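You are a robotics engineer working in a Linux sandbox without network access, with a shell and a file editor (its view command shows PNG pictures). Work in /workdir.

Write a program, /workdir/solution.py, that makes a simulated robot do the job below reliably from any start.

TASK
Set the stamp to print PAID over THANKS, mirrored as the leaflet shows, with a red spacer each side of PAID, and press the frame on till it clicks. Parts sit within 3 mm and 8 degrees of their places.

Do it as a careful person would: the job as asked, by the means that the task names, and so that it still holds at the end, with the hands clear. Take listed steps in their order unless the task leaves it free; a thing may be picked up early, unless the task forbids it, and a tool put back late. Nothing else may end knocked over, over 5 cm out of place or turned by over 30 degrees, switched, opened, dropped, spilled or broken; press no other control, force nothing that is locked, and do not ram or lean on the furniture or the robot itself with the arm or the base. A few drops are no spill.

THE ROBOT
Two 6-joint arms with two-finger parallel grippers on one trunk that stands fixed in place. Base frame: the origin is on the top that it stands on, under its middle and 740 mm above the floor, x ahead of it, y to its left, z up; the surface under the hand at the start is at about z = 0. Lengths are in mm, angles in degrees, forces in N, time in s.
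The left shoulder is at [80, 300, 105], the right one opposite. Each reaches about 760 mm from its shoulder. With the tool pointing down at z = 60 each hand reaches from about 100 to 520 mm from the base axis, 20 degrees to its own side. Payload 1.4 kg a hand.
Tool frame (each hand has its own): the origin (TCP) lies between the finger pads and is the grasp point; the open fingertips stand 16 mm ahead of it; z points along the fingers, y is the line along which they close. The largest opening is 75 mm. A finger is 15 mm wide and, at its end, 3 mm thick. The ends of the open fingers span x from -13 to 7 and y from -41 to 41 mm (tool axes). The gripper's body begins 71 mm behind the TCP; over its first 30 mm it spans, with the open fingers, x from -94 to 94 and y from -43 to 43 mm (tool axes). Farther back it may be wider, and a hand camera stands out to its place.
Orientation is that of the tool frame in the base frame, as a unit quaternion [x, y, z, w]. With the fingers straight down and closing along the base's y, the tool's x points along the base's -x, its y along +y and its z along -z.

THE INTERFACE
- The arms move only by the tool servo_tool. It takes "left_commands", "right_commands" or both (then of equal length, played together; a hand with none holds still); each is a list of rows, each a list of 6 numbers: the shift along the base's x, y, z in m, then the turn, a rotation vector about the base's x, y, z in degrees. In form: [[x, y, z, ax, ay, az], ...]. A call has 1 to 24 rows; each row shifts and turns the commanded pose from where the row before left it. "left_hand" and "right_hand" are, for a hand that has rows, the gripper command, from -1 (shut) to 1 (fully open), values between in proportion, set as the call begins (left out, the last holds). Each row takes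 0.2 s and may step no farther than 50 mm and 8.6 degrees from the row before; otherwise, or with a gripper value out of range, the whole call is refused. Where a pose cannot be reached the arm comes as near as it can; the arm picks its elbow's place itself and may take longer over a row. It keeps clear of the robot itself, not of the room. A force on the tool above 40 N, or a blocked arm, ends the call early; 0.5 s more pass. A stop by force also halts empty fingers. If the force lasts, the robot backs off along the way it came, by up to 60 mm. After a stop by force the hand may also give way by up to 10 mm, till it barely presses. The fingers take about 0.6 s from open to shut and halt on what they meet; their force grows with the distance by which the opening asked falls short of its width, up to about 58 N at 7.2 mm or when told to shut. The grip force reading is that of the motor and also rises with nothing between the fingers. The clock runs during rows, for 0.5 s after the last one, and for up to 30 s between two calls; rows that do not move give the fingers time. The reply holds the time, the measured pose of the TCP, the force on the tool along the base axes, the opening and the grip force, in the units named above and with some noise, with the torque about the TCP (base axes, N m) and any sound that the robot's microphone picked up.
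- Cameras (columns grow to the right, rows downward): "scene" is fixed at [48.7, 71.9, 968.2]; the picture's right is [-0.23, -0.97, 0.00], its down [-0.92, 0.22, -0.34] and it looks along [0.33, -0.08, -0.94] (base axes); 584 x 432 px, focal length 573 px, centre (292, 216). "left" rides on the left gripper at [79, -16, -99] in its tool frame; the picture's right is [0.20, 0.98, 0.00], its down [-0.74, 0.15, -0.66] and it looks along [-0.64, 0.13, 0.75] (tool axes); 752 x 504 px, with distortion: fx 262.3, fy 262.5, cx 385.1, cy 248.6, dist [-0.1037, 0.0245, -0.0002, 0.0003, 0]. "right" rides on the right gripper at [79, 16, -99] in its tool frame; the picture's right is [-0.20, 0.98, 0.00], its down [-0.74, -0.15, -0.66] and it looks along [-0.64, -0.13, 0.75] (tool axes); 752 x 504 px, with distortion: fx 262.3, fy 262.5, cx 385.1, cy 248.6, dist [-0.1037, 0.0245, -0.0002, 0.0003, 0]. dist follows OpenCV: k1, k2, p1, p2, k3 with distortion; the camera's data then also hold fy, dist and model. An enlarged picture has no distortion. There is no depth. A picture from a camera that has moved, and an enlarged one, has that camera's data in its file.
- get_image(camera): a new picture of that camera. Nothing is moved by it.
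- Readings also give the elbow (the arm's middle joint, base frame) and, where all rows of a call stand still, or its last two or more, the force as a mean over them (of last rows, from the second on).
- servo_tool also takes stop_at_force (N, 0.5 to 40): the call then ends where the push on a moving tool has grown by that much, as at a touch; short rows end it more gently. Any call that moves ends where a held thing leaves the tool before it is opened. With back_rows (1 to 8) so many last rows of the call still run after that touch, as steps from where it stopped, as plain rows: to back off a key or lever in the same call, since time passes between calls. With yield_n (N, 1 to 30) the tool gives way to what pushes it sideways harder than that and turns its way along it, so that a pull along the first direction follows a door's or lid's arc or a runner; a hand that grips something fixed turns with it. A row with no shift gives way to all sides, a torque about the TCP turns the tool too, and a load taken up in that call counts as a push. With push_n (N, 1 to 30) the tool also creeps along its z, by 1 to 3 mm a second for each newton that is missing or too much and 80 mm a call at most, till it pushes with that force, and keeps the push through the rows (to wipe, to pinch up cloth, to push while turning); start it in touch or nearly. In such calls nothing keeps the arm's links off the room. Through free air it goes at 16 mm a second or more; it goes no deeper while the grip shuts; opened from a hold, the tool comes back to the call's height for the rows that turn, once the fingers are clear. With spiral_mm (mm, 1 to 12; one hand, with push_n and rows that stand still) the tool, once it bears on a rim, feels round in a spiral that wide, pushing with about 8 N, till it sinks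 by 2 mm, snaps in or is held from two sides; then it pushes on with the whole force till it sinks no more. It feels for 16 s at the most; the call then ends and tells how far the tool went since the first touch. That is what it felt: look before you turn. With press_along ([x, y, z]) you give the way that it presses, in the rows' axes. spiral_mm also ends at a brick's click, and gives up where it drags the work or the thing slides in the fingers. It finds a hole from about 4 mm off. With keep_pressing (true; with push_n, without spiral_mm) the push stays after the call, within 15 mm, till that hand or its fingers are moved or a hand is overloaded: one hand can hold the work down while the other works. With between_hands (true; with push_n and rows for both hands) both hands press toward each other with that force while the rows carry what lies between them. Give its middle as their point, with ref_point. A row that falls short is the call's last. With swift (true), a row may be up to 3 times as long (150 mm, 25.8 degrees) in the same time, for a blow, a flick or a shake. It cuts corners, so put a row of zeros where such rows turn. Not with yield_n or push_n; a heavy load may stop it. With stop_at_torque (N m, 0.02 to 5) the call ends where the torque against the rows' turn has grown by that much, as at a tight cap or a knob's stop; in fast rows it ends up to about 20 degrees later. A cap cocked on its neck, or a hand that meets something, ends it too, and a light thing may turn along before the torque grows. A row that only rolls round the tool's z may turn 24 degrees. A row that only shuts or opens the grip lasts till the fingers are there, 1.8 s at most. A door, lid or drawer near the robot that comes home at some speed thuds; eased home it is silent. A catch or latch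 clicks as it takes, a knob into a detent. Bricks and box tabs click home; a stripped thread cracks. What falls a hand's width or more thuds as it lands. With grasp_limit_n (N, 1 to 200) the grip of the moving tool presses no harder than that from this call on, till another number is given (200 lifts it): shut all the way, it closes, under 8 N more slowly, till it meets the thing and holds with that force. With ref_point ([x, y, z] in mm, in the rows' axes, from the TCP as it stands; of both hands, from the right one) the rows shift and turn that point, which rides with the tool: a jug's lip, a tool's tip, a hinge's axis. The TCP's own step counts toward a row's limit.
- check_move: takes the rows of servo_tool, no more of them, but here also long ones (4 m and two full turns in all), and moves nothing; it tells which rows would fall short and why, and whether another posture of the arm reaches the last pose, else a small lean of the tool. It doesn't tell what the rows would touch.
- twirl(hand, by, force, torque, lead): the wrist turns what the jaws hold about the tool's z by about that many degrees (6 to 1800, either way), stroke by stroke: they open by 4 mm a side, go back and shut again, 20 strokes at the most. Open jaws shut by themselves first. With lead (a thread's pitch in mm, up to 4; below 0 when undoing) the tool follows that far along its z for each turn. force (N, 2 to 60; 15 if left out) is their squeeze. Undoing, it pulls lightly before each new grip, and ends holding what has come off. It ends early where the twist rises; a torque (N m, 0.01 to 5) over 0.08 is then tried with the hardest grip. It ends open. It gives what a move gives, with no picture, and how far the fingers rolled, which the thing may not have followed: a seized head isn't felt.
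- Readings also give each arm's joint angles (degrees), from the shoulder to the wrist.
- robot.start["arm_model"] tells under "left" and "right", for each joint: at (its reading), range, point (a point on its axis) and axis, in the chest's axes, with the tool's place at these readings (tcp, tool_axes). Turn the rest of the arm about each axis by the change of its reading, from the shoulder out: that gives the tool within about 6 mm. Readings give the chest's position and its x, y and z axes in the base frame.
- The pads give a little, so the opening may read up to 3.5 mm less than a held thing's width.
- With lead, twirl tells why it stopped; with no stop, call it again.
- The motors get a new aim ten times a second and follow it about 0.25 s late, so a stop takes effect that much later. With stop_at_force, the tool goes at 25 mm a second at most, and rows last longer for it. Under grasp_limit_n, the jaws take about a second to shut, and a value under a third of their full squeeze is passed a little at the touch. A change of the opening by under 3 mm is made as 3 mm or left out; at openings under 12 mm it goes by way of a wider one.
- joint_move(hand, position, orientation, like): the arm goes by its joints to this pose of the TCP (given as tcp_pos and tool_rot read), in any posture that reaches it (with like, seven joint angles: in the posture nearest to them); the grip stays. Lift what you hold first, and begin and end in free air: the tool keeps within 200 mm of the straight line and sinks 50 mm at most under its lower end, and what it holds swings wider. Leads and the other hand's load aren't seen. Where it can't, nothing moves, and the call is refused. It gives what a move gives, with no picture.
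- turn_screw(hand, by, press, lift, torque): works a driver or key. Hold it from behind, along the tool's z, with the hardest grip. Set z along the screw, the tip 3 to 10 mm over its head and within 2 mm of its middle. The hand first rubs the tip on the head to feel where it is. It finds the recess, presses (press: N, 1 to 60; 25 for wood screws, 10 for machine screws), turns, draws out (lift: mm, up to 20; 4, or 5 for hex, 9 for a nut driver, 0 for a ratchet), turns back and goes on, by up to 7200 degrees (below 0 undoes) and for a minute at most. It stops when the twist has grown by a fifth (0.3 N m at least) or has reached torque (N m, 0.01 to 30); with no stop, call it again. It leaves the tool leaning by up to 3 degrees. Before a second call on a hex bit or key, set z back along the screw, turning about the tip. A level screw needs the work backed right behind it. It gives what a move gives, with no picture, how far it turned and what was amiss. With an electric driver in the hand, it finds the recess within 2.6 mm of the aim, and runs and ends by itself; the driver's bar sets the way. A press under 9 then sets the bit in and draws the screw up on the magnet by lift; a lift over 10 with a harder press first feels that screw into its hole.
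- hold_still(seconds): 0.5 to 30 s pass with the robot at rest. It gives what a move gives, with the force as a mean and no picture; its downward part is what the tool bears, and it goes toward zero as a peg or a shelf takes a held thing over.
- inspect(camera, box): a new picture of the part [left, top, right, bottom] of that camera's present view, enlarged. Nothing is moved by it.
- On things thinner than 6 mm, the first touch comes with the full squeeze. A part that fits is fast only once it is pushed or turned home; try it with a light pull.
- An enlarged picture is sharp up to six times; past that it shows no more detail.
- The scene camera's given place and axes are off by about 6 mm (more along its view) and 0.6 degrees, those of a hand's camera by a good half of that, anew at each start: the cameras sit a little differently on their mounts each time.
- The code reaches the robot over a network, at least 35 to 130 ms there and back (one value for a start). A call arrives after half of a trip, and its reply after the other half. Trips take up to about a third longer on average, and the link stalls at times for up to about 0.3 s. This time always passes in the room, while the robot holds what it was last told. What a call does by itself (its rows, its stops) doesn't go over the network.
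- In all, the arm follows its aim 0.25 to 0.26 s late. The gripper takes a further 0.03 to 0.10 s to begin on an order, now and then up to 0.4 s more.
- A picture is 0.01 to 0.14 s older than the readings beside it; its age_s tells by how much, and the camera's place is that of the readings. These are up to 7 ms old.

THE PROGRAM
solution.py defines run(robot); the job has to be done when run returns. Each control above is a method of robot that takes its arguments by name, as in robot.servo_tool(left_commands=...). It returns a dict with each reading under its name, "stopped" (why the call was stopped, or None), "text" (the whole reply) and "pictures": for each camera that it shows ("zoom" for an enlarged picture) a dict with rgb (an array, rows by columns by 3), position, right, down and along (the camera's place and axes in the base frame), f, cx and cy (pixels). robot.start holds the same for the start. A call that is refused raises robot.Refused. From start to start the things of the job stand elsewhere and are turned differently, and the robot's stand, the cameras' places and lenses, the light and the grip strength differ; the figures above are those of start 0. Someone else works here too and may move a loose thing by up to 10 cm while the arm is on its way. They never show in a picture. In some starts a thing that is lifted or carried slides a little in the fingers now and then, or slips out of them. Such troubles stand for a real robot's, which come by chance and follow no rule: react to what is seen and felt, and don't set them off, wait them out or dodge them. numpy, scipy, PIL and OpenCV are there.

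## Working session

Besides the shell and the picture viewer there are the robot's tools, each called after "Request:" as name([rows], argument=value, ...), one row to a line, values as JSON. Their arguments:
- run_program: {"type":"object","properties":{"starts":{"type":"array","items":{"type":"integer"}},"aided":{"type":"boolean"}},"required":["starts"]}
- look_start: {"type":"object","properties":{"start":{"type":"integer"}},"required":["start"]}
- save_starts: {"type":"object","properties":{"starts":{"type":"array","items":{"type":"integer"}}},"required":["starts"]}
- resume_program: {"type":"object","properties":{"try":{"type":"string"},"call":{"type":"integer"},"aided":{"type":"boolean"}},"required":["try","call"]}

Start 0 reads:
clock: 0.0
left_tcp_pos: [397.4, 296.5, 108.6]
left_tool_rot: [0.0, 1.0, -0.003, -0.011]
left_ft_force: [0.3, 0.4, 0.2]
left_wrist_torque: [-0.02, -0.02, 0.03]
left_finger_gap: 75.0
left_finger_force: 0.1
left_joint angles: [0.4, 25.7, 0.0, 76.9, 78.7, 89.7, 0.4]
left_elbow: [194.9, 298.9, 343.1]
right_tcp_pos: [398.3, -296.4, 116.9]
right_tool_rot: [-0.001, 1.0, 0.002, -0.016]
right_ft_force: [0.4, -0.1, -0.4]
right_wrist_torque: [-0.01, 0.02, 0.02]
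right_finger_gap: 75.0
right_finger_force: 0.0
right_joint angles: [0.4, 26.6, 0.0, 73.9, 81.4, 89.7, 0.3]
right_elbow: [198.1, -299.2, 340.9]
chest position: [-0.1, 0.1, 104.9]
chest axes: [[1.0, 0.0, 0.0], [0.0, 1.0, 0.0], [0.0, 0.0, 1.0]]
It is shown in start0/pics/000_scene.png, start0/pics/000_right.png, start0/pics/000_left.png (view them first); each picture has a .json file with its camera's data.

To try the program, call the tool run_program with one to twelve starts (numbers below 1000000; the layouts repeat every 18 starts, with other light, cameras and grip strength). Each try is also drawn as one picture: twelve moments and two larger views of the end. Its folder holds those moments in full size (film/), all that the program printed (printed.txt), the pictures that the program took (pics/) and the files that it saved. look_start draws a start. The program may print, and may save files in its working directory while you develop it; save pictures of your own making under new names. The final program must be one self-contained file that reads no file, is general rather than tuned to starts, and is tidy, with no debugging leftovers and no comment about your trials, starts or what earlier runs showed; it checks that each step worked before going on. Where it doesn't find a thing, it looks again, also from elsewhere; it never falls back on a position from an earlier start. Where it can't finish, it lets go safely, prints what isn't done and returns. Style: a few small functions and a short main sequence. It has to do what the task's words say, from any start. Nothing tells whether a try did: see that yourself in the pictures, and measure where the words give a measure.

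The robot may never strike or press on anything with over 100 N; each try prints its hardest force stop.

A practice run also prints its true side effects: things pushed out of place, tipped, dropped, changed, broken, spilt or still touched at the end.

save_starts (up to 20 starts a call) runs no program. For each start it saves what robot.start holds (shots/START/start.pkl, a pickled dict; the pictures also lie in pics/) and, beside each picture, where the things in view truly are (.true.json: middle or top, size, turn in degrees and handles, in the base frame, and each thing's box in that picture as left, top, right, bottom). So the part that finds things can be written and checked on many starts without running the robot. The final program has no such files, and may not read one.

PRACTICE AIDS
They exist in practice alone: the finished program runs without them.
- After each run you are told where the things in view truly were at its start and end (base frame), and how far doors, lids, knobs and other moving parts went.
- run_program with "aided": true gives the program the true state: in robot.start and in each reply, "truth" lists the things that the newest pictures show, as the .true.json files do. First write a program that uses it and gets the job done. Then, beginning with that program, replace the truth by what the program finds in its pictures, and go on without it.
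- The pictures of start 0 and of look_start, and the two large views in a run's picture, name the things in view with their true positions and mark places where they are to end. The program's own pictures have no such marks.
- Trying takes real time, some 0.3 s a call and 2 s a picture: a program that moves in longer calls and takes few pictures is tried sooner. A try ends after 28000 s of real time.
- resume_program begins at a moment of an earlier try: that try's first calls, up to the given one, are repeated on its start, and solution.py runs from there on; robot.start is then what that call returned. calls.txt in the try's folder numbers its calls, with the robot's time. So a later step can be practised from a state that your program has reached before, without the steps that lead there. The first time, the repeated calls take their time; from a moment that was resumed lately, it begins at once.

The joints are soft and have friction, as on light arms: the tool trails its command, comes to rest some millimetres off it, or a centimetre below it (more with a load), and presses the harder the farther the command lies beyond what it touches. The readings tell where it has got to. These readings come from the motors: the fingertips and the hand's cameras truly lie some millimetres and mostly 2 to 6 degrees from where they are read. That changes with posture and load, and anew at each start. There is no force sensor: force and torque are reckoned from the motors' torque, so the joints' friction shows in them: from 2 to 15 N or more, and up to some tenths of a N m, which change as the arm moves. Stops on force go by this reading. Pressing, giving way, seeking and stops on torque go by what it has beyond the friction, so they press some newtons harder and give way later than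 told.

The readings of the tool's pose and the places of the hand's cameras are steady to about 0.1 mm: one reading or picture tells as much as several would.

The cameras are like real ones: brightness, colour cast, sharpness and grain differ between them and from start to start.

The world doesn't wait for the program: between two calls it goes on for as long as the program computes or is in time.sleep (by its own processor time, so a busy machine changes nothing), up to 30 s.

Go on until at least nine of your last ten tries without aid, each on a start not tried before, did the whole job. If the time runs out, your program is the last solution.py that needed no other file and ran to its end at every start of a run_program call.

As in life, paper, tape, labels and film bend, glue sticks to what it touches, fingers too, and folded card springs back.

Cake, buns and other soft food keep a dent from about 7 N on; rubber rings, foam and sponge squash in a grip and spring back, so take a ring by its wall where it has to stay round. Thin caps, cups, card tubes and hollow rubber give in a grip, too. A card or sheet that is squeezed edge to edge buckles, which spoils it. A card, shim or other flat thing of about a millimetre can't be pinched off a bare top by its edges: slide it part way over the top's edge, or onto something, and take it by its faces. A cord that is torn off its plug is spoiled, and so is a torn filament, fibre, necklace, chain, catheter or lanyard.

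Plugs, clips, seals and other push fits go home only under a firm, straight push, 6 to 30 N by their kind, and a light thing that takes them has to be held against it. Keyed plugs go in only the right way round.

```bash
cd /workdir; ls -laR . | head -50; cat start0/pics/*.json; nproc; free -g; python3 -V
```

```text
.:
total 16
drwxr-xr-x  4 agent agent 4096 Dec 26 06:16 .
drwxr-xr-x 22 root  root  4096 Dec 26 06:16 ..
drwxr-xr-x  2 agent agent 4096 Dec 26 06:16 pics
drwxr-xr-x  3 agent agent 4096 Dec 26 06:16 start0

./pics:
total 8
drwxr-xr-x 2 agent agent 4096 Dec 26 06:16 .
drwxr-xr-x 4 agent agent 4096 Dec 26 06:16 ..

./start0:
total 12
drwxr-xr-x 3 agent agent 4096 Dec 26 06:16 .
drwxr-xr-x 4 agent agent 4096 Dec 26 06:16 ..
drwxr-xr-x 2 agent agent 4096 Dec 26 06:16 pics

./start0/pics:
total 1272
drwxr-xr-x 2 agent agent   4096 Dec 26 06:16 .
drwxr-xr-x 3 agent agent   4096 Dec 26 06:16 ..
-rw-r--r-- 1 agent agent    271 Jan  1  1970 000_left.json
-rw-r--r-- 1 agent agent 407819 Jan  1  1970 000_left.png
-rw-r--r-- 1 agent agent    275 Jan  1  1970 000_right.json
-rw-r--r-- 1 agent agent 509625 Jan  1  1970 000_right.png
-rw-r--r-- 1 agent agent    193 Jan  1  1970 000_scene.json
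-rw-r--r-- 1 agent agent 359199 Jan  1  1970 000_scene.png
{"position": [320.8, 280.0, 210.3], "right": [-0.2033, 0.9791, -0.0], "down": [0.7519, 0.1562, 0.6405], "along": [0.6271, 0.1303, -0.768], "f": 262.3, "cx": 385.1, "cy": 248.6, "fy": 262.5, "dist": [-0.1037, 0.0245, -0.0002, 0.0003, 0], "model": "radial", "age_s": 0.019}{"position": [322.4, -281.4, 219.1], "right": [0.2005, 0.9797, 0.0007], "down": [0.7583, -0.1556, 0.6331], "along": [0.6203, -0.1265, -0.7741], "f": 262.3, "cx": 385.1, "cy": 248.6, "fy": 262.5, "dist": [-0.1037, 0.0245, -0.0002, 0.0003, 0], "model": "radial", "age_s": 0.04}{"position": [48.7, 71.9, 968.2], "right": [-0.2299, -0.9732, 0.0], "down": [-0.9167, 0.2166, -0.3357], "along": [0.3267, -0.0772, -0.942], "f": 573.3, "cx": 292.0, "cy": 216.0, "age_s": 0.035}2
               total        used        free      shared  buff/cache   available
Mem:               3           0           3           0           0           3
Swap:              0           0           0
Python 3.13.15
```

View /workdir/start0/pics/000_scene.png

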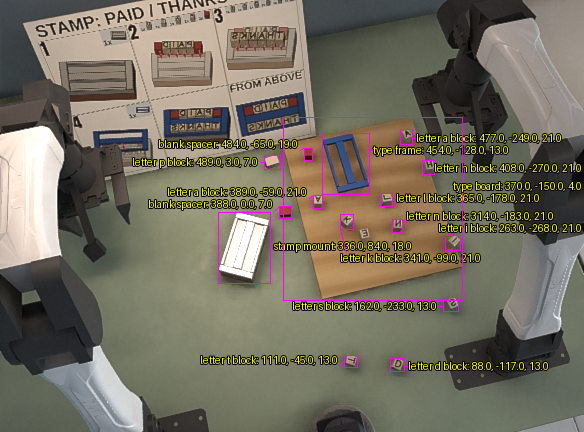

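View /workdir/start0/pics/000_right.png

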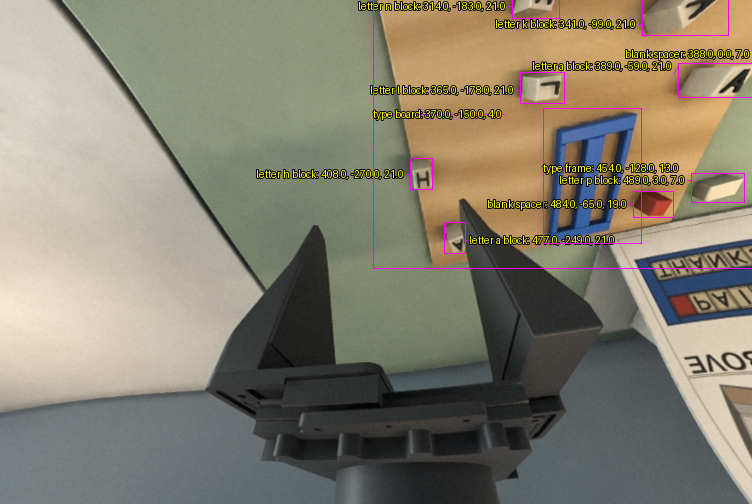

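View /workdir/start0/pics/000_left.png

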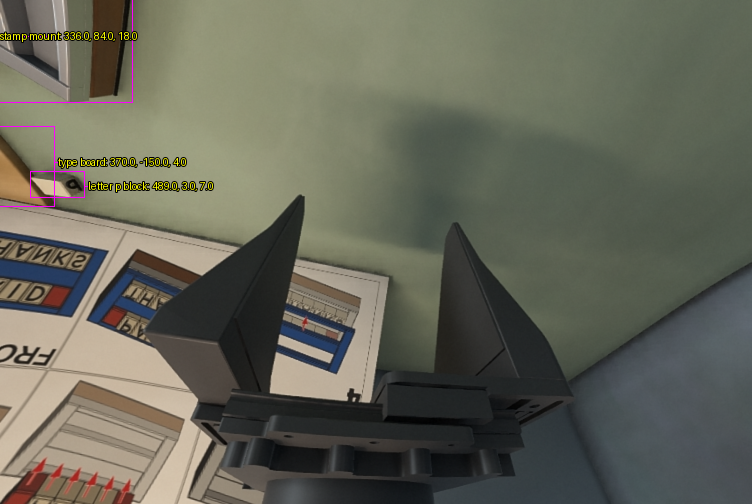

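Request:
save_starts(starts=[0,1,2,3,4,5,6,7,8,9,10,11,12,13,14,15,16,17])

```text
shots/0: start.pkl, pics/000_scene.true.json, pics/000_right.true.json, pics/000_left.true.json
shots/1: start.pkl, pics/000_scene.true.json, pics/000_right.true.json, pics/000_left.true.json
shots/2: start.pkl, pics/000_scene.true.json, pics/000_right.true.json, pics/000_left.true.json
shots/3: start.pkl, pics/000_scene.true.json, pics/000_right.true.json, pics/000_left.true.json
shots/4: start.pkl, pics/000_scene.true.json, pics/000_right.true.json, pics/000_left.true.json
shots/5: start.pkl, pics/000_scene.true.json, pics/000_right.true.json, pics/000_left.true.json
shots/6: start.pkl, pics/000_scene.true.json, pics/000_right.true.json, pics/000_left.true.json
shots/7: start.pkl, pics/000_scene.true.json, pics/000_right.true.json, pics/000_left.true.json
shots/8: start.pkl, pics/000_scene.true.json, pics/000_right.true.json, pics/000_left.true.json
shots/9: start.pkl, pics/000_scene.true.json, pics/000_right.true.json, pics/000_left.true.json
shots/10: start.pkl, pics/000_scene.true.json, pics/000_right.true.json, pics/000_left.true.json
shots/11: start.pkl, pics/000_scene.true.json, pics/000_right.true.json, pics/000_left.true.json
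shots/12: start.pkl, pics/000_scene.true.json, pics/000_right.true.json, pics/000_left.true.json
shots/13: start.pkl, pics/000_scene.true.json, pics/000_right.true.json, pics/000_left.true.json
shots/14: start.pkl, pics/000_scene.true.json, pics/000_right.true.json, pics/000_left.true.json
shots/15: start.pkl, pics/000_scene.true.json, pics/000_right.true.json, pics/000_left.true.json
shots/16: start.pkl, pics/000_scene.true.json, pics/000_right.true.json, pics/000_left.true.json
shots/17: start.pkl, pics/000_scene.true.json, pics/000_right.true.json, pics/000_left.true.json
```

```bash
cd /workdir; ls shots/0 shots/0/pics; cat shots/0/pics/000_scene.true.json; echo; python3 -c "
import pickle
s=pickle.load(open('shots/0/start.pkl','rb'))
for k,v in s.items():
    if k=='pictures':
        for c,p in v.items(): print(c,{a:(b.shape if a=='rgb' else b) for a,b in p.items()})
    else: print(k,v)
"; pip list 2>/dev/null
```

```text
shots/0:
pics
start.pkl

shots/0/pics:
000_left.json
000_left.png
000_left.true.json
000_right.json
000_right.png
000_right.true.json
000_scene.json
000_scene.png
000_scene.true.json
{"time_s": 0.0, "things": [{"name": "stamp mount", "centre": [336.0, 84.0, 18.0], "size": [108.0, 58.0, 35.0], "yaw": -28.0, "tilt": 0, "foot_top_z": [0.0, 35.0], "box": [218, 212, 270, 283]}, {"name": "blank spacer", "centre": [388.0, 0.0, 7.0], "size": [14.0, 16.0, 21.0], "yaw": -9.0, "tilt": 90, "foot_top_z": [0.0, 14.0], "box": [279, 206, 291, 218]}, {"name": "letter p block", "centre": [489.0, 3.0, 7.0], "size": [14.0, 16.0, 26.0], "yaw": -168.0, "tilt": 90, "foot_top_z": [0.0, 14.0], "box": [264, 155, 280, 169]}, {"name": "letter a block", "centre": [477.0, -249.0, 21.0], "size": [14.0, 16.0, 26.0], "yaw": -79.0, "tilt": 0, "foot_top_z": [8.0, 34.0], "box": [400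, 129, 412, 144]}, {"name": "letter i block", "centre": [263.0, -268.0, 21.0], "size": [14.0, 16.0, 26.0], "yaw": 28.0, "tilt": 0, "foot_top_z": [8.0, 34.0], "box": [445, 235, 460, 250]}, {"name": "letter d block", "centre": [88.0, -117.0, 13.0], "size": [14.0, 16.0, 26.0], "yaw": 53.0, "tilt": 0, "foot_top_z": [0.0, 26.0], "box": [390, 358, 404, 371]}, {"name": "blank spacer", "centre": [484.0, -65.0, 19.0], "size": [14.0, 16.0, 21.0], "yaw": 79.0, "tilt": 0, "foot_top_z": [8.0, 29.0], "box": [304, 148, 312, 160]}, {"name": "letter t block", "centre": [111.0, -45.0, 13.0], "size": [14.0, 16.0, 26.0], "yaw": 151.0, "tilt": 0, "foot_top_z": [0.0, 26.0], "box": [344, 355, 357, 367]}, {"name": "letter h block", "centre": [408.0, -270.0, 21.0], "size": [14.0, 16.0, 26.0], "yaw": 86.0, "tilt": 0, "foot_top_z": [8.0, 34.0], "box": [422, 160, 434, 174]}, {"name": "letter a block", "centre": [389.0, -59.0, 21.0], "size": [14.0, 16.0, 26.0], "yaw": 76.0, "tilt": 0, "foot_top_z": [8.0, 34.0], "box": [313, 195, 322, 208]}, {"name": "letter n block", "centre": [314.0, -183.0, 21.0], "size": [14.0, 16.0, 26.0], "yaw": -108.0, "tilt": 0, "foot_top_z": [8.0, 34.0], "box": [392, 219, 402, 232]}, {"name": "letter k block", "centre": [341.0, -99.0, 21.0], "size": [14.0, 16.0, 26.0], "yaw": 35.0, "tilt": 0, "foot_top_z": [8.0, 34.0], "box": [340, 214, 353, 229]}, {"name": "letter s block", "centre": [162.0, -233.0, 13.0], "size": [14.0, 16.0, 26.0], "yaw": 100.0, "tilt": 0, "foot_top_z": [0.0, 26.0], "box": [443, 297, 458, 311]}, {"name": "type frame", "centre": [454.0, -128.0, 13.0], "size": [108.0, 58.0, 9.0], "yaw": 1.0, "tilt": 0, "foot_top_z": [8.0, 17.0], "box": [322, 133, 369, 194]}, {"name": "letter l block", "centre": [365.0, -178.0, 21.0], "size": [14.0, 16.0, 26.0], "yaw": 176.0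, "tilt": 0, "foot_top_z": [8.0, 34.0], "box": [380, 193, 392, 206]}, {"name": "type board", "centre": [370.0, -150.0, 4.0], "size": [250.0, 300.0, 8.0], "yaw": -90.0, "tilt": 0, "foot_top_z": [0.0, 8.0], "box": [283, 117, 462, 300]}]}
stopped None
text clock: 0.0
left_tcp_pos: [397.4, 296.5, 108.6]
left_tool_rot: [0.0, 1.0, -0.003, -0.011]
left_ft_force: [0.3, 0.4, 0.2]
left_wrist_torque: [-0.02, -0.02, 0.03]
left_finger_gap: 75.0
left_finger_force: 0.1
left_joint angles: [0.4, 25.7, 0.0, 76.9, 78.7, 89.7, 0.4]
left_elbow: [194.9, 298.9, 343.1]
right_tcp_pos: [398.3, -296.4, 116.9]
right_tool_rot: [-0.001, 1.0, 0.002, -0.016]
right_ft_force: [0.4, -0.1, -0.4]
right_wrist_torque: [-0.01, 0.02, 0.02]
right_finger_gap: 75.0
right_finger_force: 0.0
right_joint angles: [0.4, 26.6, 0.0, 73.9, 81.4, 89.7, 0.3]
right_elbow: [198.1, -299.2, 340.9]
chest position: [-0.1, 0.1, 104.9]
chest axes: [[1.0, 0.0, 0.0], [0.0, 1.0, 0.0], [0.0, 0.0, 1.0]]
clock 0.0
left_tcp_pos [397.4, 296.5, 108.6]
left_tool_rot [0.0, 1.0, -0.003, -0.011]
left_ft_force [0.3, 0.4, 0.2]
left_wrist_torque [-0.02, -0.02, 0.03]
left_finger_gap 75.0
left_finger_force 0.1
left_joint angles [0.4, 25.7, 0.0, 76.9, 78.7, 89.7, 0.4]
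left_elbow [194.9, 298.9, 343.1]
right_tcp_pos [398.3, -296.4, 116.9]
right_tool_rot [-0.001, 1.0, 0.002, -0.016]
right_ft_force [0.4, -0.1, -0.4]
right_wrist_torque [-0.01, 0.02, 0.02]
right_finger_gap 75.0
right_finger_force 0.0
right_joint angles [0.4, 26.6, 0.0, 73.9, 81.4, 89.7, 0.3]
right_elbow [198.1, -299.2, 340.9]
chest position [-0.1, 0.1, 104.9]
chest axes [[1.0, 0.0, 0.0], [0.0, 1.0, 0.0], [0.0, 0.0, 1.0]]
scene {'position': array([ 48.7,  71.9, 968.2]), 'right': array([-0.2299, -0.9732,  0.    ]), 'down': array([-0.9167,  0.2166, -0.3357]), 'along': array([ 0.3267, -0.0772, -0.942 ]), 'f': 573.3, 'cx': 292.0, 'cy': 216.0, 'age_s': 0.035, 'rgb': (432, 584, 3)}
right {'position': array([ 322.4, -281.4,  219.1]), 'right': array([2.005e-01, 9.797e-01, 7.000e-04]), 'down': array([ 0.7583, -0.1556,  0.6331]), 'along': array([ 0.6203, -0.1265, -0.7741]), 'f': 262.3, 'cx': 385.1, 'cy': 248.6, 'fy': 262.5, 'dist': array([-0.1037,  0.0245, -0.0002,  0.0003,  0.    ]), 'model': 'radial', 'age_s': 0.04, 'rgb': (504, 752, 3)}
left {'position': array([320.8, 280. , 210.3]), 'right': array([-0.2033,  0.9791, -0.    ]), 'down': array([0.7519, 0.1562, 0.6405]), 'along': array([ 0.6271,  0.1303, -0.768 ]), 'f': 262.3, 'cx': 385.1, 'cy': 248.6, 'fy': 262.5, 'dist': array([-0.1037,  0.0245, -0.0002,  0.0003,  0.    ]), 'model': 'radial', 'age_s': 0.019, 'rgb': (504, 752, 3)}
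arm_model {'left': {'at': [0.38, 25.74, 0.0, 76.85, 78.7, 89.69, 0.37], 'range': [[-148.0, 173.0], [-88.0, 118.0], [0.0, 0.0], [2.0, 175.0], [-88.0, 88.0], [2.0, 178.0], [-118.0, 118.0]], 'point': [[60.0, 300.0, -40.9], [80.0, 299.8, 0.0], [80.0, 299.8, 0.0], [194.6, 299.1, 237.8], [446.8, 297.4, 243.0], [484.6, 297.2, 168.1], [444.4, 297.3, 133.7]], 'axis': [[0.0, 0.0, -1.0], [0.0066, 1.0, 0.0], [0.0, 0.0, 0.0], [0.0066, 1.0, 0.0], [0.0066, 1.0, 0.0], [0.9997, -0.0066, -0.0225], [0.0225, 0.0053, 0.9997]], 'slides': [False, False, False, False, False, False, False], 'tcp': [397.4, 296.6, 3.7], 'tool_axes': [[-0.9997, 0.0001, 0.0225], [0.0, 1.0, -0.0053], [-0.0225, -0.0053, -0.9997]]}, 'right': {'at': [0.41, 26.57, 0.0, 73.86, 81.37, 89.66, 0.29], 'range': [[-148.0, 173.0], [-88.0, 118.0], [0.0, 0.0], [2.0, 175.0], [-88.0, 88.0], [2.0, 178.0], [-118.0, 118.0]], 'point': [[60.0, -300.0, -40.9], [80.0, -299.8, 0.0], [80.0, -299.8, 0.0], [198.1, -299.0, 236.2], [449.9, -297.2, 250.8], [487.0, -297.0, 175.6], [446.5, -297.0, 141.6]], 'axis': [[0.0, 0.0, 1.0], [-0.0071, 1.0, 0.0], [0.0, 0.0, 0.0], [-0.0071, 1.0, 0.0], [-0.0071, 1.0, 0.0], [-0.9995, -0.0071, 0.0313], [-0.0314, 0.0058, -0.9995]], 'slides': [False, False, False, False, False, False, False], 'tcp': [398.4, -296.4, 12.0], 'tool_axes': [[-0.9995, -0.002, 0.0313], [-0.0018, 1.0, 0.0058], [-0.0314, 0.0058, -0.9995]]}}
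```

```bash
cd /workdir; cat > /tmp/m.py <<'E'
from PIL import Image
import json
for k in range(3):
    im=Image.new('RGB',(584*3,432*2))
    for i in range(6):
        im.paste(Image.open(f'shots/{k*6+i}/pics/000_scene.png'),((i%3)*584,(i//3)*432))
    im.save(f'/tmp/m{k}.png')
for s in range(18):
    print('--',s, json.load(open(f'shots/{s}/pics/000_scene.json'))['position'])
    seen={}
    for c in ['scene','left','right']:
      for t in json.load(open(f'shots/{s}/pics/000_{c}.true.json'))['things']:
        k=(t['name'],tuple(t['centre']))
        if k in seen: continue
        seen[k]=1
        print('  ',c if c!='scene' else '',t['name'].replace('letter ','').replace(' block',''),[int(x) for x in t['centre']],t['yaw'],t['tilt'],t['size'] if 'block' not in t['name'] and s<2 else '', end=';')
    print()
E
python3 /tmp/m.py
```

```text
-- 0 [48.7, 71.9, 968.2]
    stamp mount [336, 84, 18] -28.0 0 [108.0, 58.0, 35.0];    blank spacer [388, 0, 7] -9.0 90 [14.0, 16.0, 21.0];    p [489, 3, 7] -168.0 90 ;    a [477, -249, 21] -79.0 0 ;    i [263, -268, 21] 28.0 0 ;    d [88, -117, 13] 53.0 0 ;    blank spacer [484, -65, 19] 79.0 0 [14.0, 16.0, 21.0];    t [111, -45, 13] 151.0 0 ;    h [408, -270, 21] 86.0 0 ;    a [389, -59, 21] 76.0 0 ;    n [314, -183, 21] -108.0 0 ;    k [341, -99, 21] 35.0 0 ;    s [162, -233, 13] 100.0 0 ;    type frame [454, -128, 13] 1.0 0 [108.0, 58.0, 9.0];    l [365, -178, 21] 176.0 0 ;    type board [370, -150, 4] -90.0 0 [250.0, 300.0, 8.0];
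-- 1 [55.6, 246.3, 1021.7]
    stamp mount [294, 54, 18] 47.0 0 [108.0, 58.0, 35.0];    blank spacer [322, -129, 19] 22.0 0 [14.0, 16.0, 21.0];    p [413, -215, 21] 19.0 0 ;    a [360, -175, 21] -105.0 0 ;    i [241, -120, 21] -38.0 0 ;    d [283, -210, 21] 134.0 0 ;    blank spacer [488, -97, 19] -72.0 0 [14.0, 16.0, 21.0];    t [281, -353, 7] 172.0 90 ;    h [378, -321, 21] -179.0 0 ;    a [425, -326, 21] -176.0 0 ;    n [347, -52, 7] 64.0 90 ;    k [455, -121, 21] -56.0 0 ;    s [134, -217, 13] -6.0 0 ;    type frame [498, -290, 13] 120.0 0 [108.0, 58.0, 9.0];    l [360, -231, 21] 177.0 0 ;    type board [365, -203, 4] -89.0 0 [250.0, 300.0, 8.0];
-- 2 [-554.5, -900.7, 401.2]
    stamp mount [293, 79, 18] 55.0 0 ;    blank spacer [419, -58, 19] -141.0 0 ;    p [426, -201, 21] 59.0 0 ;    a [416, -141, 21] -171.0 0 ;    i [165, -36, 13] 45.0 0 ;    d [153, -272, 13] -146.0 0 ;    blank spacer [346, -295, 7] -110.0 90 ;    t [302, -198, 21] -62.0 0 ;    h [364, -220, 21] -12.0 0 ;    a [198, -27, 7] 171.0 90 ;    n [547, -270, 8] -93.0 90 ;    k [310, -234, 21] -83.0 0 ;    type frame [506, -166, 13] 175.0 0 ;    l [365, -178, 21] 176.0 0 ;    type board [370, -150, 4] -90.0 0 ;    e [310, -122, 21] -91.0 0 ;
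-- 3 [136.3, 146.8, 1003.9]
    stamp mount [329, 18, 18] 166.0 0 ;    blank spacer [508, -320, 19] 174.0 0 ;    p [349, -190, 21] 70.0 0 ;    a [430, -255, 21] 35.0 0 ;    i [289, -344, 13] -69.0 0 ;    d [130, -335, 13] 53.0 0 ;    blank spacer [406, -52, 7] -85.0 90 ;    t [76, -134, 13] 82.0 0 ;    h [350, -323, 21] 115.0 0 ;    a [499, -102, 21] 22.0 0 ;    n [452, -299, 21] -28.0 0 ;    k [399, -219, 21] -176.0 0 ;    s [174, -88, 13] 60.0 0 ;    type frame [485, -200, 13] -90.0 0 ;    l [365, -228, 21] 176.0 0 ;    type board [370, -200, 4] -90.0 0 ;
-- 4 [52.8, -813.3, 312.4]
    stamp mount [350, 191, 18] 86.0 0 ;    blank spacer [457, 46, 7] 173.0 90 ;    p [336, -192, 21] 14.0 0 ;    a [312, -23, 21] 58.0 0 ;    i [222, -33, 21] -33.0 0 ;    d [229, -116, 21] 102.0 0 ;    blank spacer [370, -222, 19] 178.0 0 ;    h [504, -179, 21] -165.0 0 ;    a [494, -9, 21] 171.0 0 ;    n [389, 3, 21] 9.0 0 ;    k [410, -124, 21] -153.0 0 ;    type frame [485, -100, 13] -90.0 0 ;    l [365, -128, 21] 176.0 0 ;    type board [370, -100, 4] -90.0 0 ;    stamp leaflet [620, 170, 133] -90.0 0 ;    e [310, -72, 21] -91.0 0 ;
-- 5 [-171.0, 60.5, 1368.0]
    stamp mount [199, 235, 18] -32.0 0 ;    blank spacer [380, -137, 11] 153.0 0 ;    p [162, -77, 21] 118.0 0 ;    a [197, -197, 8] -8.0 90 ;    d [73, -58, 21] -21.0 0 ;    blank spacer [209, 69, 19] -177.0 0 ;    t [87, 51, 21] 56.0 0 ;    h [309, -164, 21] 159.0 0 ;    a [168, 68, 21] -175.0 0 ;    n [266, 98, 8] 0.0 90 ;    k [340, -95, 21] 35.0 0 ;    s [85, 16, 21] -13.0 0 ;    type frame [327, -14, 13] 92.0 0 ;    stamp leaflet [482, 212, 133] -90.0 0 ;    l [215, -78, 21] 176.0 0 ;    type board [220, -50, 4] -90.0 0 ;
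-- 6 [-14.6, 189.1, 995.4]
    stamp mount [261, 198, 18] -49.0 0 ;    blank spacer [386, -22, 19] 51.0 0 ;    p [367, 19, 21] 16.0 0 ;    a [497, -46, 21] 105.0 0 ;    i [109, -91, 13] -63.0 0 ;    d [223, -167, 21] 114.0 0 ;    blank spacer [401, -148, 19] 32.0 0 ;    t [197, 9, 7] 107.0 90 ;    h [328, 48, 7] -103.0 90 ;    a [409, -192, 21] 104.0 0 ;    n [315, -23, 21] 44.0 0 ;    k [372, -188, 21] -144.0 0 ;    s [163, -205, 13] 34.0 0 ;    type frame [491, -127, 13] 93.0 0 ;    stamp leaflet [538, 256, 133] -93.0 0 ;    l [365, -128, 21] 176.0 0 ;
-- 7 [-747.2, -474.3, 645.7]
    stamp mount [267, 72, 18] 92.0 0 ;    blank spacer [418, -139, 19] -92.0 0 ;    p [474, -269, 21] 27.0 0 ;    a [347, -297, 7] 175.0 90 ;    d [202, -145, 7] -97.0 90 ;    blank spacer [433, -74, 19] 142.0 0 ;    t [160, -49, 13] 32.0 0 ;    h [514, -228, 21] 167.0 0 ;    a [471, -63, 21] 78.0 0 ;    n [422, -240, 21] -95.0 0 ;    k [420, -298, 8] -170.0 90 ;    s [273, -204, 21] 107.0 0 ;    type frame [485, -150, 13] -90.0 0 ;    stamp leaflet [544, 224, 133] -107.0 0 ;    l [365, -178, 21] 176.0 0 ;    type board [370, -150, 4] -90.0 0 ;
-- 8 [-208.9, 544.0, 1132.4]
    stamp mount [327, 133, 18] -54.0 0 ;    blank spacer [311, -211, 19] 90.0 0 ;    p [364, 43, 8] 5.0 90 ;    a [419, 43, 7] 104.0 90 ;    i [259, -38, 21] -51.0 0 ;    d [182, -227, 13] 57.0 0 ;    blank spacer [423, -136, 19] -142.0 0 ;    t [278, -98, 21] -130.0 0 ;    h [515, -196, 21] -19.0 0 ;    a [480, -202, 21] 4.0 0 ;    n [359, -253, 7] -168.0 90 ;    k [363, -34, 21] 28.0 0 ;    s [293, -17, 21] -141.0 0 ;    type frame [485, -100, 13] -90.0 0 ;    l [365, -128, 21] 176.0 0 ;    type board [370, -100, 4] -90.0 0 ;
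-- 9 [-26.9, -194.6, 987.4]
    stamp mount [285, 198, 18] 58.0 0 ;    blank spacer [302, -17, 19] 77.0 0 ;    p [452, -138, 21] -35.0 0 ;    a [268, -129, 21] -99.0 0 ;    i [80, 30, 13] -42.0 0 ;    d [138, -51, 13] -135.0 0 ;    blank spacer [269, 62, 19] -34.0 0 ;    t [174, 55, 21] -75.0 0 ;    h [402, -171, 21] -53.0 0 ;    a [355, -164, 21] 33.0 0 ;    n [430, 61, 21] -165.0 0 ;    k [287, -169, 21] -14.0 0 ;    s [33, -160, 13] 42.0 0 ;    type frame [435, -50, 13] -90.0 0 ;    stamp leaflet [570, 220, 133] -90.0 0 ;    l [315, -78, 21] 176.0 0 ;
-- 10 [7.4, -68.7, 961.0]
    stamp mount [285, 102, 18] 32.0 0 ;    blank spacer [342, -89, 19] 180.0 0 ;    p [397, -40, 21] 61.0 0 ;    a [427, -262, 21] -139.0 0 ;    i [248, -63, 21] -166.0 0 ;    d [177, -237, 21] -114.0 0 ;    blank spacer [326, -290, 8] 176.0 90 ;    t [101, -83, 13] 112.0 0 ;    h [290, -138, 21] 166.0 0 ;    a [308, -97, 21] -120.0 0 ;    n [418, -228, 21] -112.0 0 ;    k [427, -5, 8] 180.0 90 ;    s [260, -223, 21] -19.0 0 ;    type frame [435, -150, 13] -90.0 0 ;    l [315, -178, 21] 176.0 0 ;    type board [320, -150, 4] -90.0 0 ;
-- 11 [38.4, -86.9, 976.3]
    stamp mount [296, 164, 18] 154.0 0 ;    blank spacer [423, -8, 7] 7.0 90 ;    p [404, -192, 21] -45.0 0 ;    a [383, -235, 21] -3.0 0 ;    i [137, 8, 13] 22.0 0 ;    d [280, -112, 21] 78.0 0 ;    blank spacer [376, -104, 19] 78.0 0 ;    t [200, -235, 7] -83.0 90 ;    h [340, -137, 21] -85.0 0 ;    a [356, -4, 8] -7.0 90 ;    n [398, -274, 21] 158.0 0 ;    k [489, -230, 21] 117.0 0 ;    s [190, -145, 13] 95.0 0 ;    type frame [485, -150, 13] -90.0 0 ;    l [365, -178, 21] 176.0 0 ;    type board [370, -150, 4] -90.0 0 ;
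-- 12 [-160.7, -1062.9, 467.3]
    stamp mount [268, 209, 18] -77.0 0 ;    blank spacer [414, -95, 19] 155.0 0 ;    p [431, 17, 21] 139.0 0 ;    a [334, -125, 21] -134.0 0 ;    blank spacer [543, -70, 7] -7.0 90 ;    t [232, -91, 21] 76.0 0 ;    h [345, 43, 8] 5.0 90 ;    a [426, -182, 21] 80.0 0 ;    n [314, -6, 21] 37.0 0 ;    k [485, -34, 21] 111.0 0 ;    s [289, -245, 13] 154.0 0 ;    type frame [515, -169, 13] 154.0 0 ;    l [365, -128, 21] 176.0 0 ;    type board [370, -100, 4] -90.0 0 ;    stamp leaflet [620, 170, 133] -90.0 0 ;    e [310, -72, 21] -91.0 0 ;
-- 13 [-90.0, -3.5, 624.0]
    stamp mount [311, 120, 18] 174.0 0 ;    blank spacer [443, -1, 19] -18.0 0 ;    p [343, -69, 21] -153.0 0 ;    a [457, -67, 21] -154.0 0 ;    i [259, -251, 8] 30.0 90 ;    d [283, -249, 13] 141.0 0 ;    blank spacer [329, -110, 19] -106.0 0 ;    t [201, -59, 7] -102.0 90 ;    h [332, -235, 13] 79.0 0 ;    a [413, -89, 21] -180.0 0 ;    n [365, -184, 21] -174.0 0 ;    k [416, -199, 21] -17.0 0 ;    s [80, -50, 13] -88.0 0 ;    type frame [500, -179, 13] 11.0 0 ;    l [365, -128, 21] 176.0 0 ;    type board [370, -100, 4] -90.0 0 ;
-- 14 [-99.6, -16.8, 617.3]
    stamp mount [208, 153, 18] 149.0 0 ;    blank spacer [322, -192, 19] -159.0 0 ;    p [425, 52, 7] -164.0 90 ;    a [283, -221, 21] -100.0 0 ;    i [116, -187, 13] 136.0 0 ;    d [184, -166, 21] 76.0 0 ;    blank spacer [281, -126, 19] 109.0 0 ;    t [129, -67, 13] 87.0 0 ;    h [338, -64, 21] -75.0 0 ;    a [376, -221, 21] 111.0 0 ;    n [446, -191, 21] 29.0 0 ;    k [411, -243, 7] -14.0 90 ;    s [79, -69, 13] 1.0 0 ;    type frame [408, -71, 13] -67.0 0 ;    stamp leaflet [580, 193, 133] -89.0 0 ;    l [315, -128, 21] 176.0 0 ;
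-- 15 [65.1, 237.3, 1042.2]
    stamp mount [346, 146, 18] -14.0 0 ;    blank spacer [460, 16, 19] -116.0 0 ;    p [383, 51, 7] 90.0 90 ;    a [310, -13, 21] 16.0 0 ;    i [303, -246, 13] -62.0 0 ;    d [40, -162, 13] 15.0 0 ;    blank spacer [326, -137, 19] 15.0 0 ;    t [193, -27, 7] -2.0 90 ;    h [464, -67, 21] -40.0 0 ;    a [424, -221, 21] 32.0 0 ;    n [428, -23, 21] 112.0 0 ;    k [232, 21, 21] 8.0 0 ;    s [158, -13, 13] -37.0 0 ;    type frame [509, -154, 13] -127.0 0 ;    l [365, -128, 21] 176.0 0 ;    stamp leaflet [627, 285, 133] -90.0 0 ;
-- 16 [55.8, 238.8, 986.9]
    stamp mount [352, 128, 18] 49.0 0 ;    blank spacer [407, -71, 19] 170.0 0 ;    p [473, 15, 21] -56.0 0 ;    a [434, -29, 21] 39.0 0 ;    i [198, -214, 7] 94.0 90 ;    d [251, -144, 21] 169.0 0 ;    blank spacer [360, 45, 7] -107.0 90 ;    t [295, -217, 21] -97.0 0 ;    h [507, -209, 21] 47.0 0 ;    a [344, -65, 21] 136.0 0 ;    n [414, -126, 21] 51.0 0 ;    k [326, -201, 21] 84.0 0 ;    s [154, -228, 13] 109.0 0 ;    type frame [510, -127, 13] 134.0 0 ;    l [365, -128, 21] 176.0 0 ;    stamp leaflet [625, 253, 133] -89.0 0 ;
-- 17 [96.1, 93.5, 1005.8]
    stamp mount [348, 37, 18] 5.0 0 ;    blank spacer [396, -309, 19] 48.0 0 ;    p [433, -121, 21] -135.0 0 ;    a [497, -107, 21] 54.0 0 ;    i [285, -135, 21] -45.0 0 ;    d [120, -172, 13] 105.0 0 ;    blank spacer [340, -54, 7] 7.0 90 ;    t [44, -113, 13] -37.0 0 ;    h [453, -76, 21] 106.0 0 ;    a [511, -324, 21] -22.0 0 ;    n [365, -98, 21] 53.0 0 ;    k [452, -344, 7] 22.0 90 ;    s [224, -86, 21] 119.0 0 ;    type frame [513, -224, 13] 65.0 0 ;    l [365, -228, 21] 176.0 0 ;    type board [370, -200, 4] -90.0 0 ;
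```

View /tmp/m0.png

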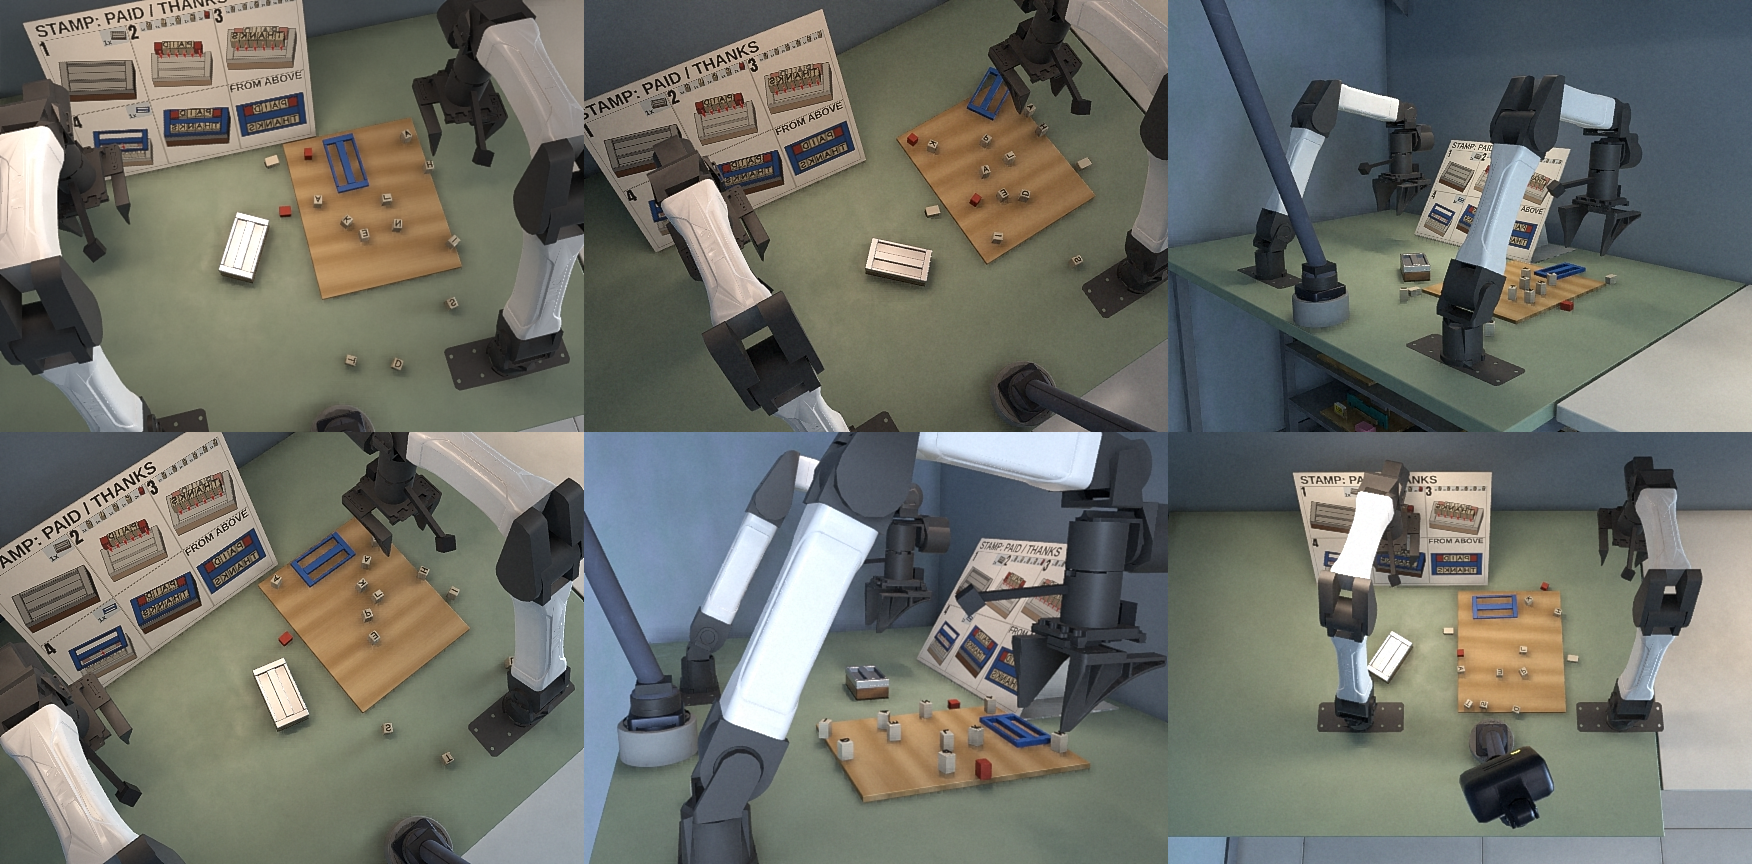

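View /tmp/m1.png

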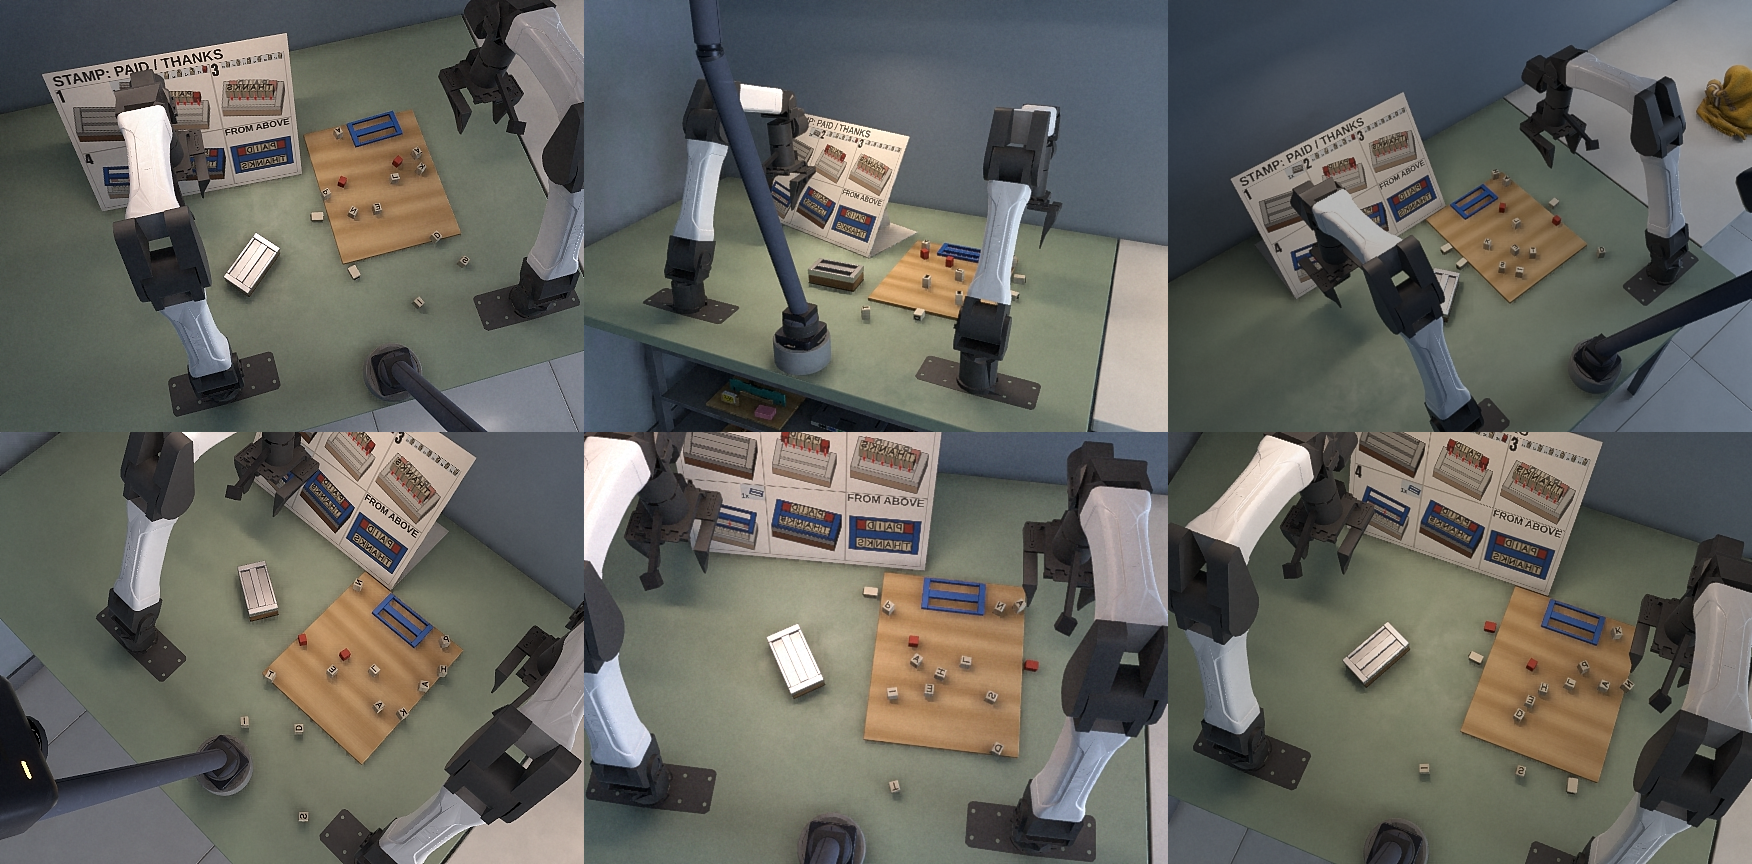

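View /tmp/m2.png

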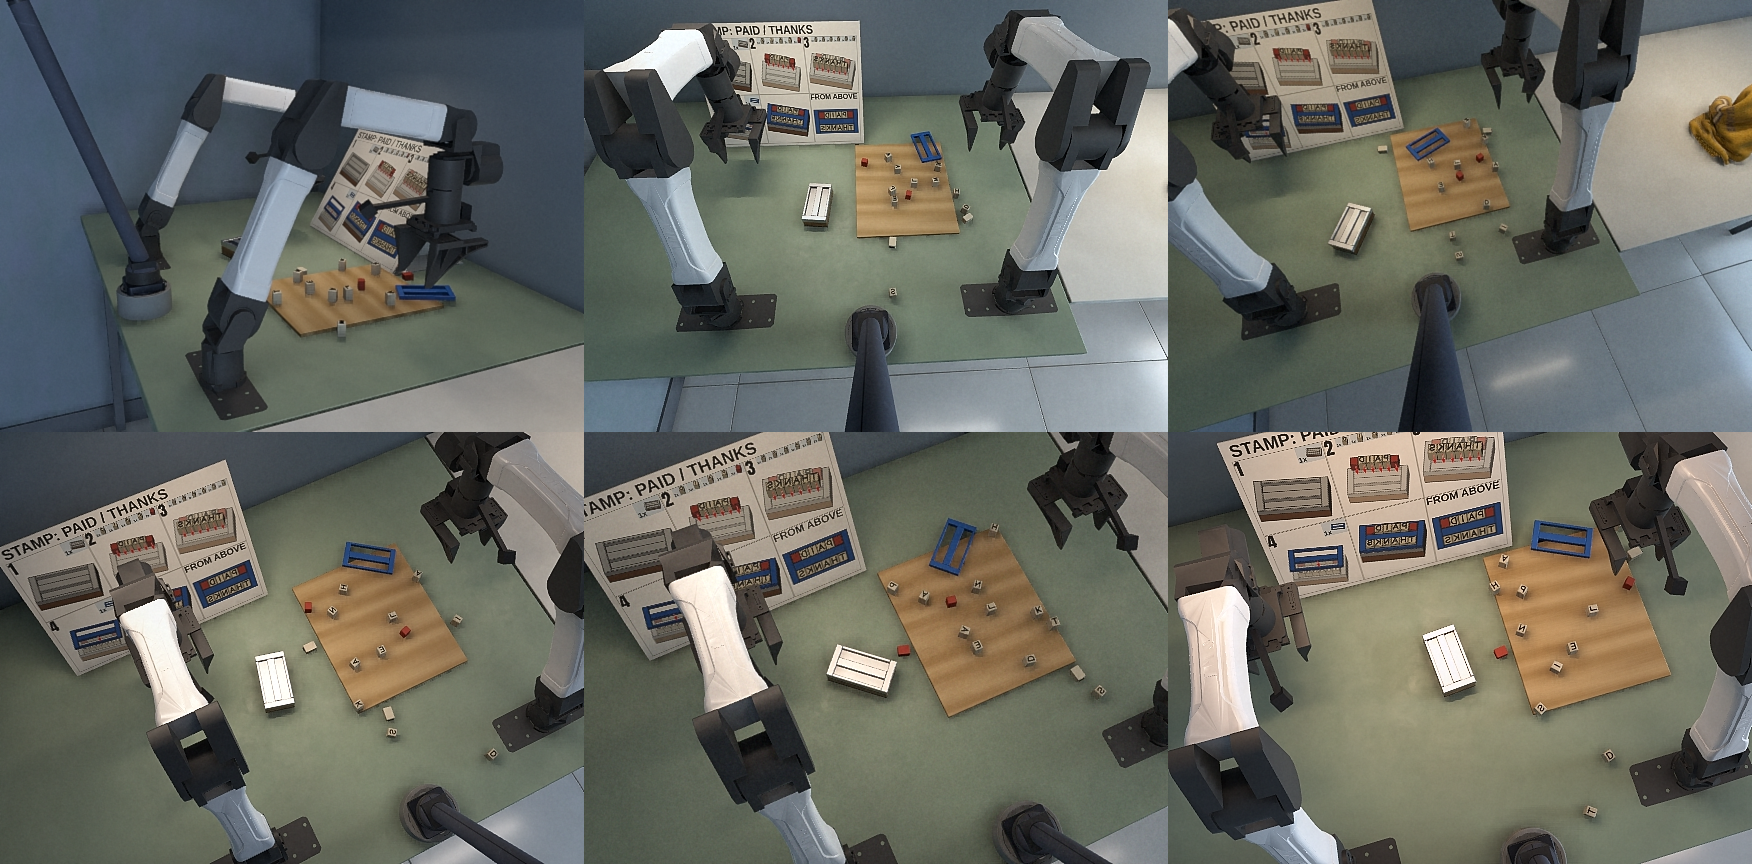

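```bash
cd /workdir; cat > solution.py <<'E'
import numpy as np
from scipy.spatial.transform import Rotation as Rot

def go(robot, st, hand, p, R=None, grip=None):
    p0=np.array(st[hand+'_tcp_pos']); R0=Rot.from_quat(st[hand+'_tool_rot'])
    d=np.array(p)-p0
    rv=np.zeros(3) if R is None else (R*R0.inv()).as_rotvec(degrees=True)
    n=int(max(1,np.ceil(np.linalg.norm(d)/30),np.ceil(np.linalg.norm(rv)/8)))
    rows=[list(d/n/1000)+list(rv/n)]*n
    while rows:
        kw={hand+'_commands':rows[:24]}
        if grip is not None: kw[hand+'_hand']=grip
        r=robot.servo_tool(**kw); rows=rows[24:]
    print(r['text'], list(r['pictures']), r.keys())
    return r

def run(robot):
    st=robot.start
    robot.inspect(camera='scene',box=[20,0,170,110])
    robot.inspect(camera='scene',box=[130,0,320,100])
    robot.inspect(camera='scene',box=[140,60,320,170])
    robot.inspect(camera='scene',box=[60,80,220,180])
    robot.inspect(camera='scene',box=[195,200,295,290])
    r=robot.inspect(camera='scene',box=[295,120,395,200])
    print(r['text'], {k:v for k,v in r['pictures']['zoom'].items() if k!='rgb'}, r['pictures']['zoom']['rgb'].shape)
    D=Rot.from_quat([0,1,0,0])
    st=go(robot,st,'left',[340,150,160],D)
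    st=go(robot,st,'left',[340,84,100],D)
    r=robot.inspect(camera='left',box=[250,50,550,300])
    print(r['text'], {k:v for k,v in r['pictures']['zoom'].items() if k!='rgb'}, r['pictures']['zoom']['rgb'].shape)
    st=go(robot,st,'left',[340,84,70],Rot.from_euler('z',-28,degrees=True)*D)
    r=robot.inspect(camera='left',box=[250,50,550,300])
    st=go(robot,st,'left',[340,84,70],Rot.from_euler('z',62,degrees=True)*D)
    r=robot.inspect(camera='left',box=[250,50,550,300])
    st=go(robot,st,'left',[380,200,200],Rot.from_euler('y',-30,degrees=True)*D)
    r=robot.inspect(camera='left',box=[50,100,400,400])
    st=go(robot,st,'right',[450,-128,60],D)
    r=robot.inspect(camera='right',box=[250,50,550,300])
    st=go(robot,st,'right',[350,-150,70],D)
    r=robot.inspect(camera='right',box=[250,50,550,300])
E
```

```text
(no output)
```

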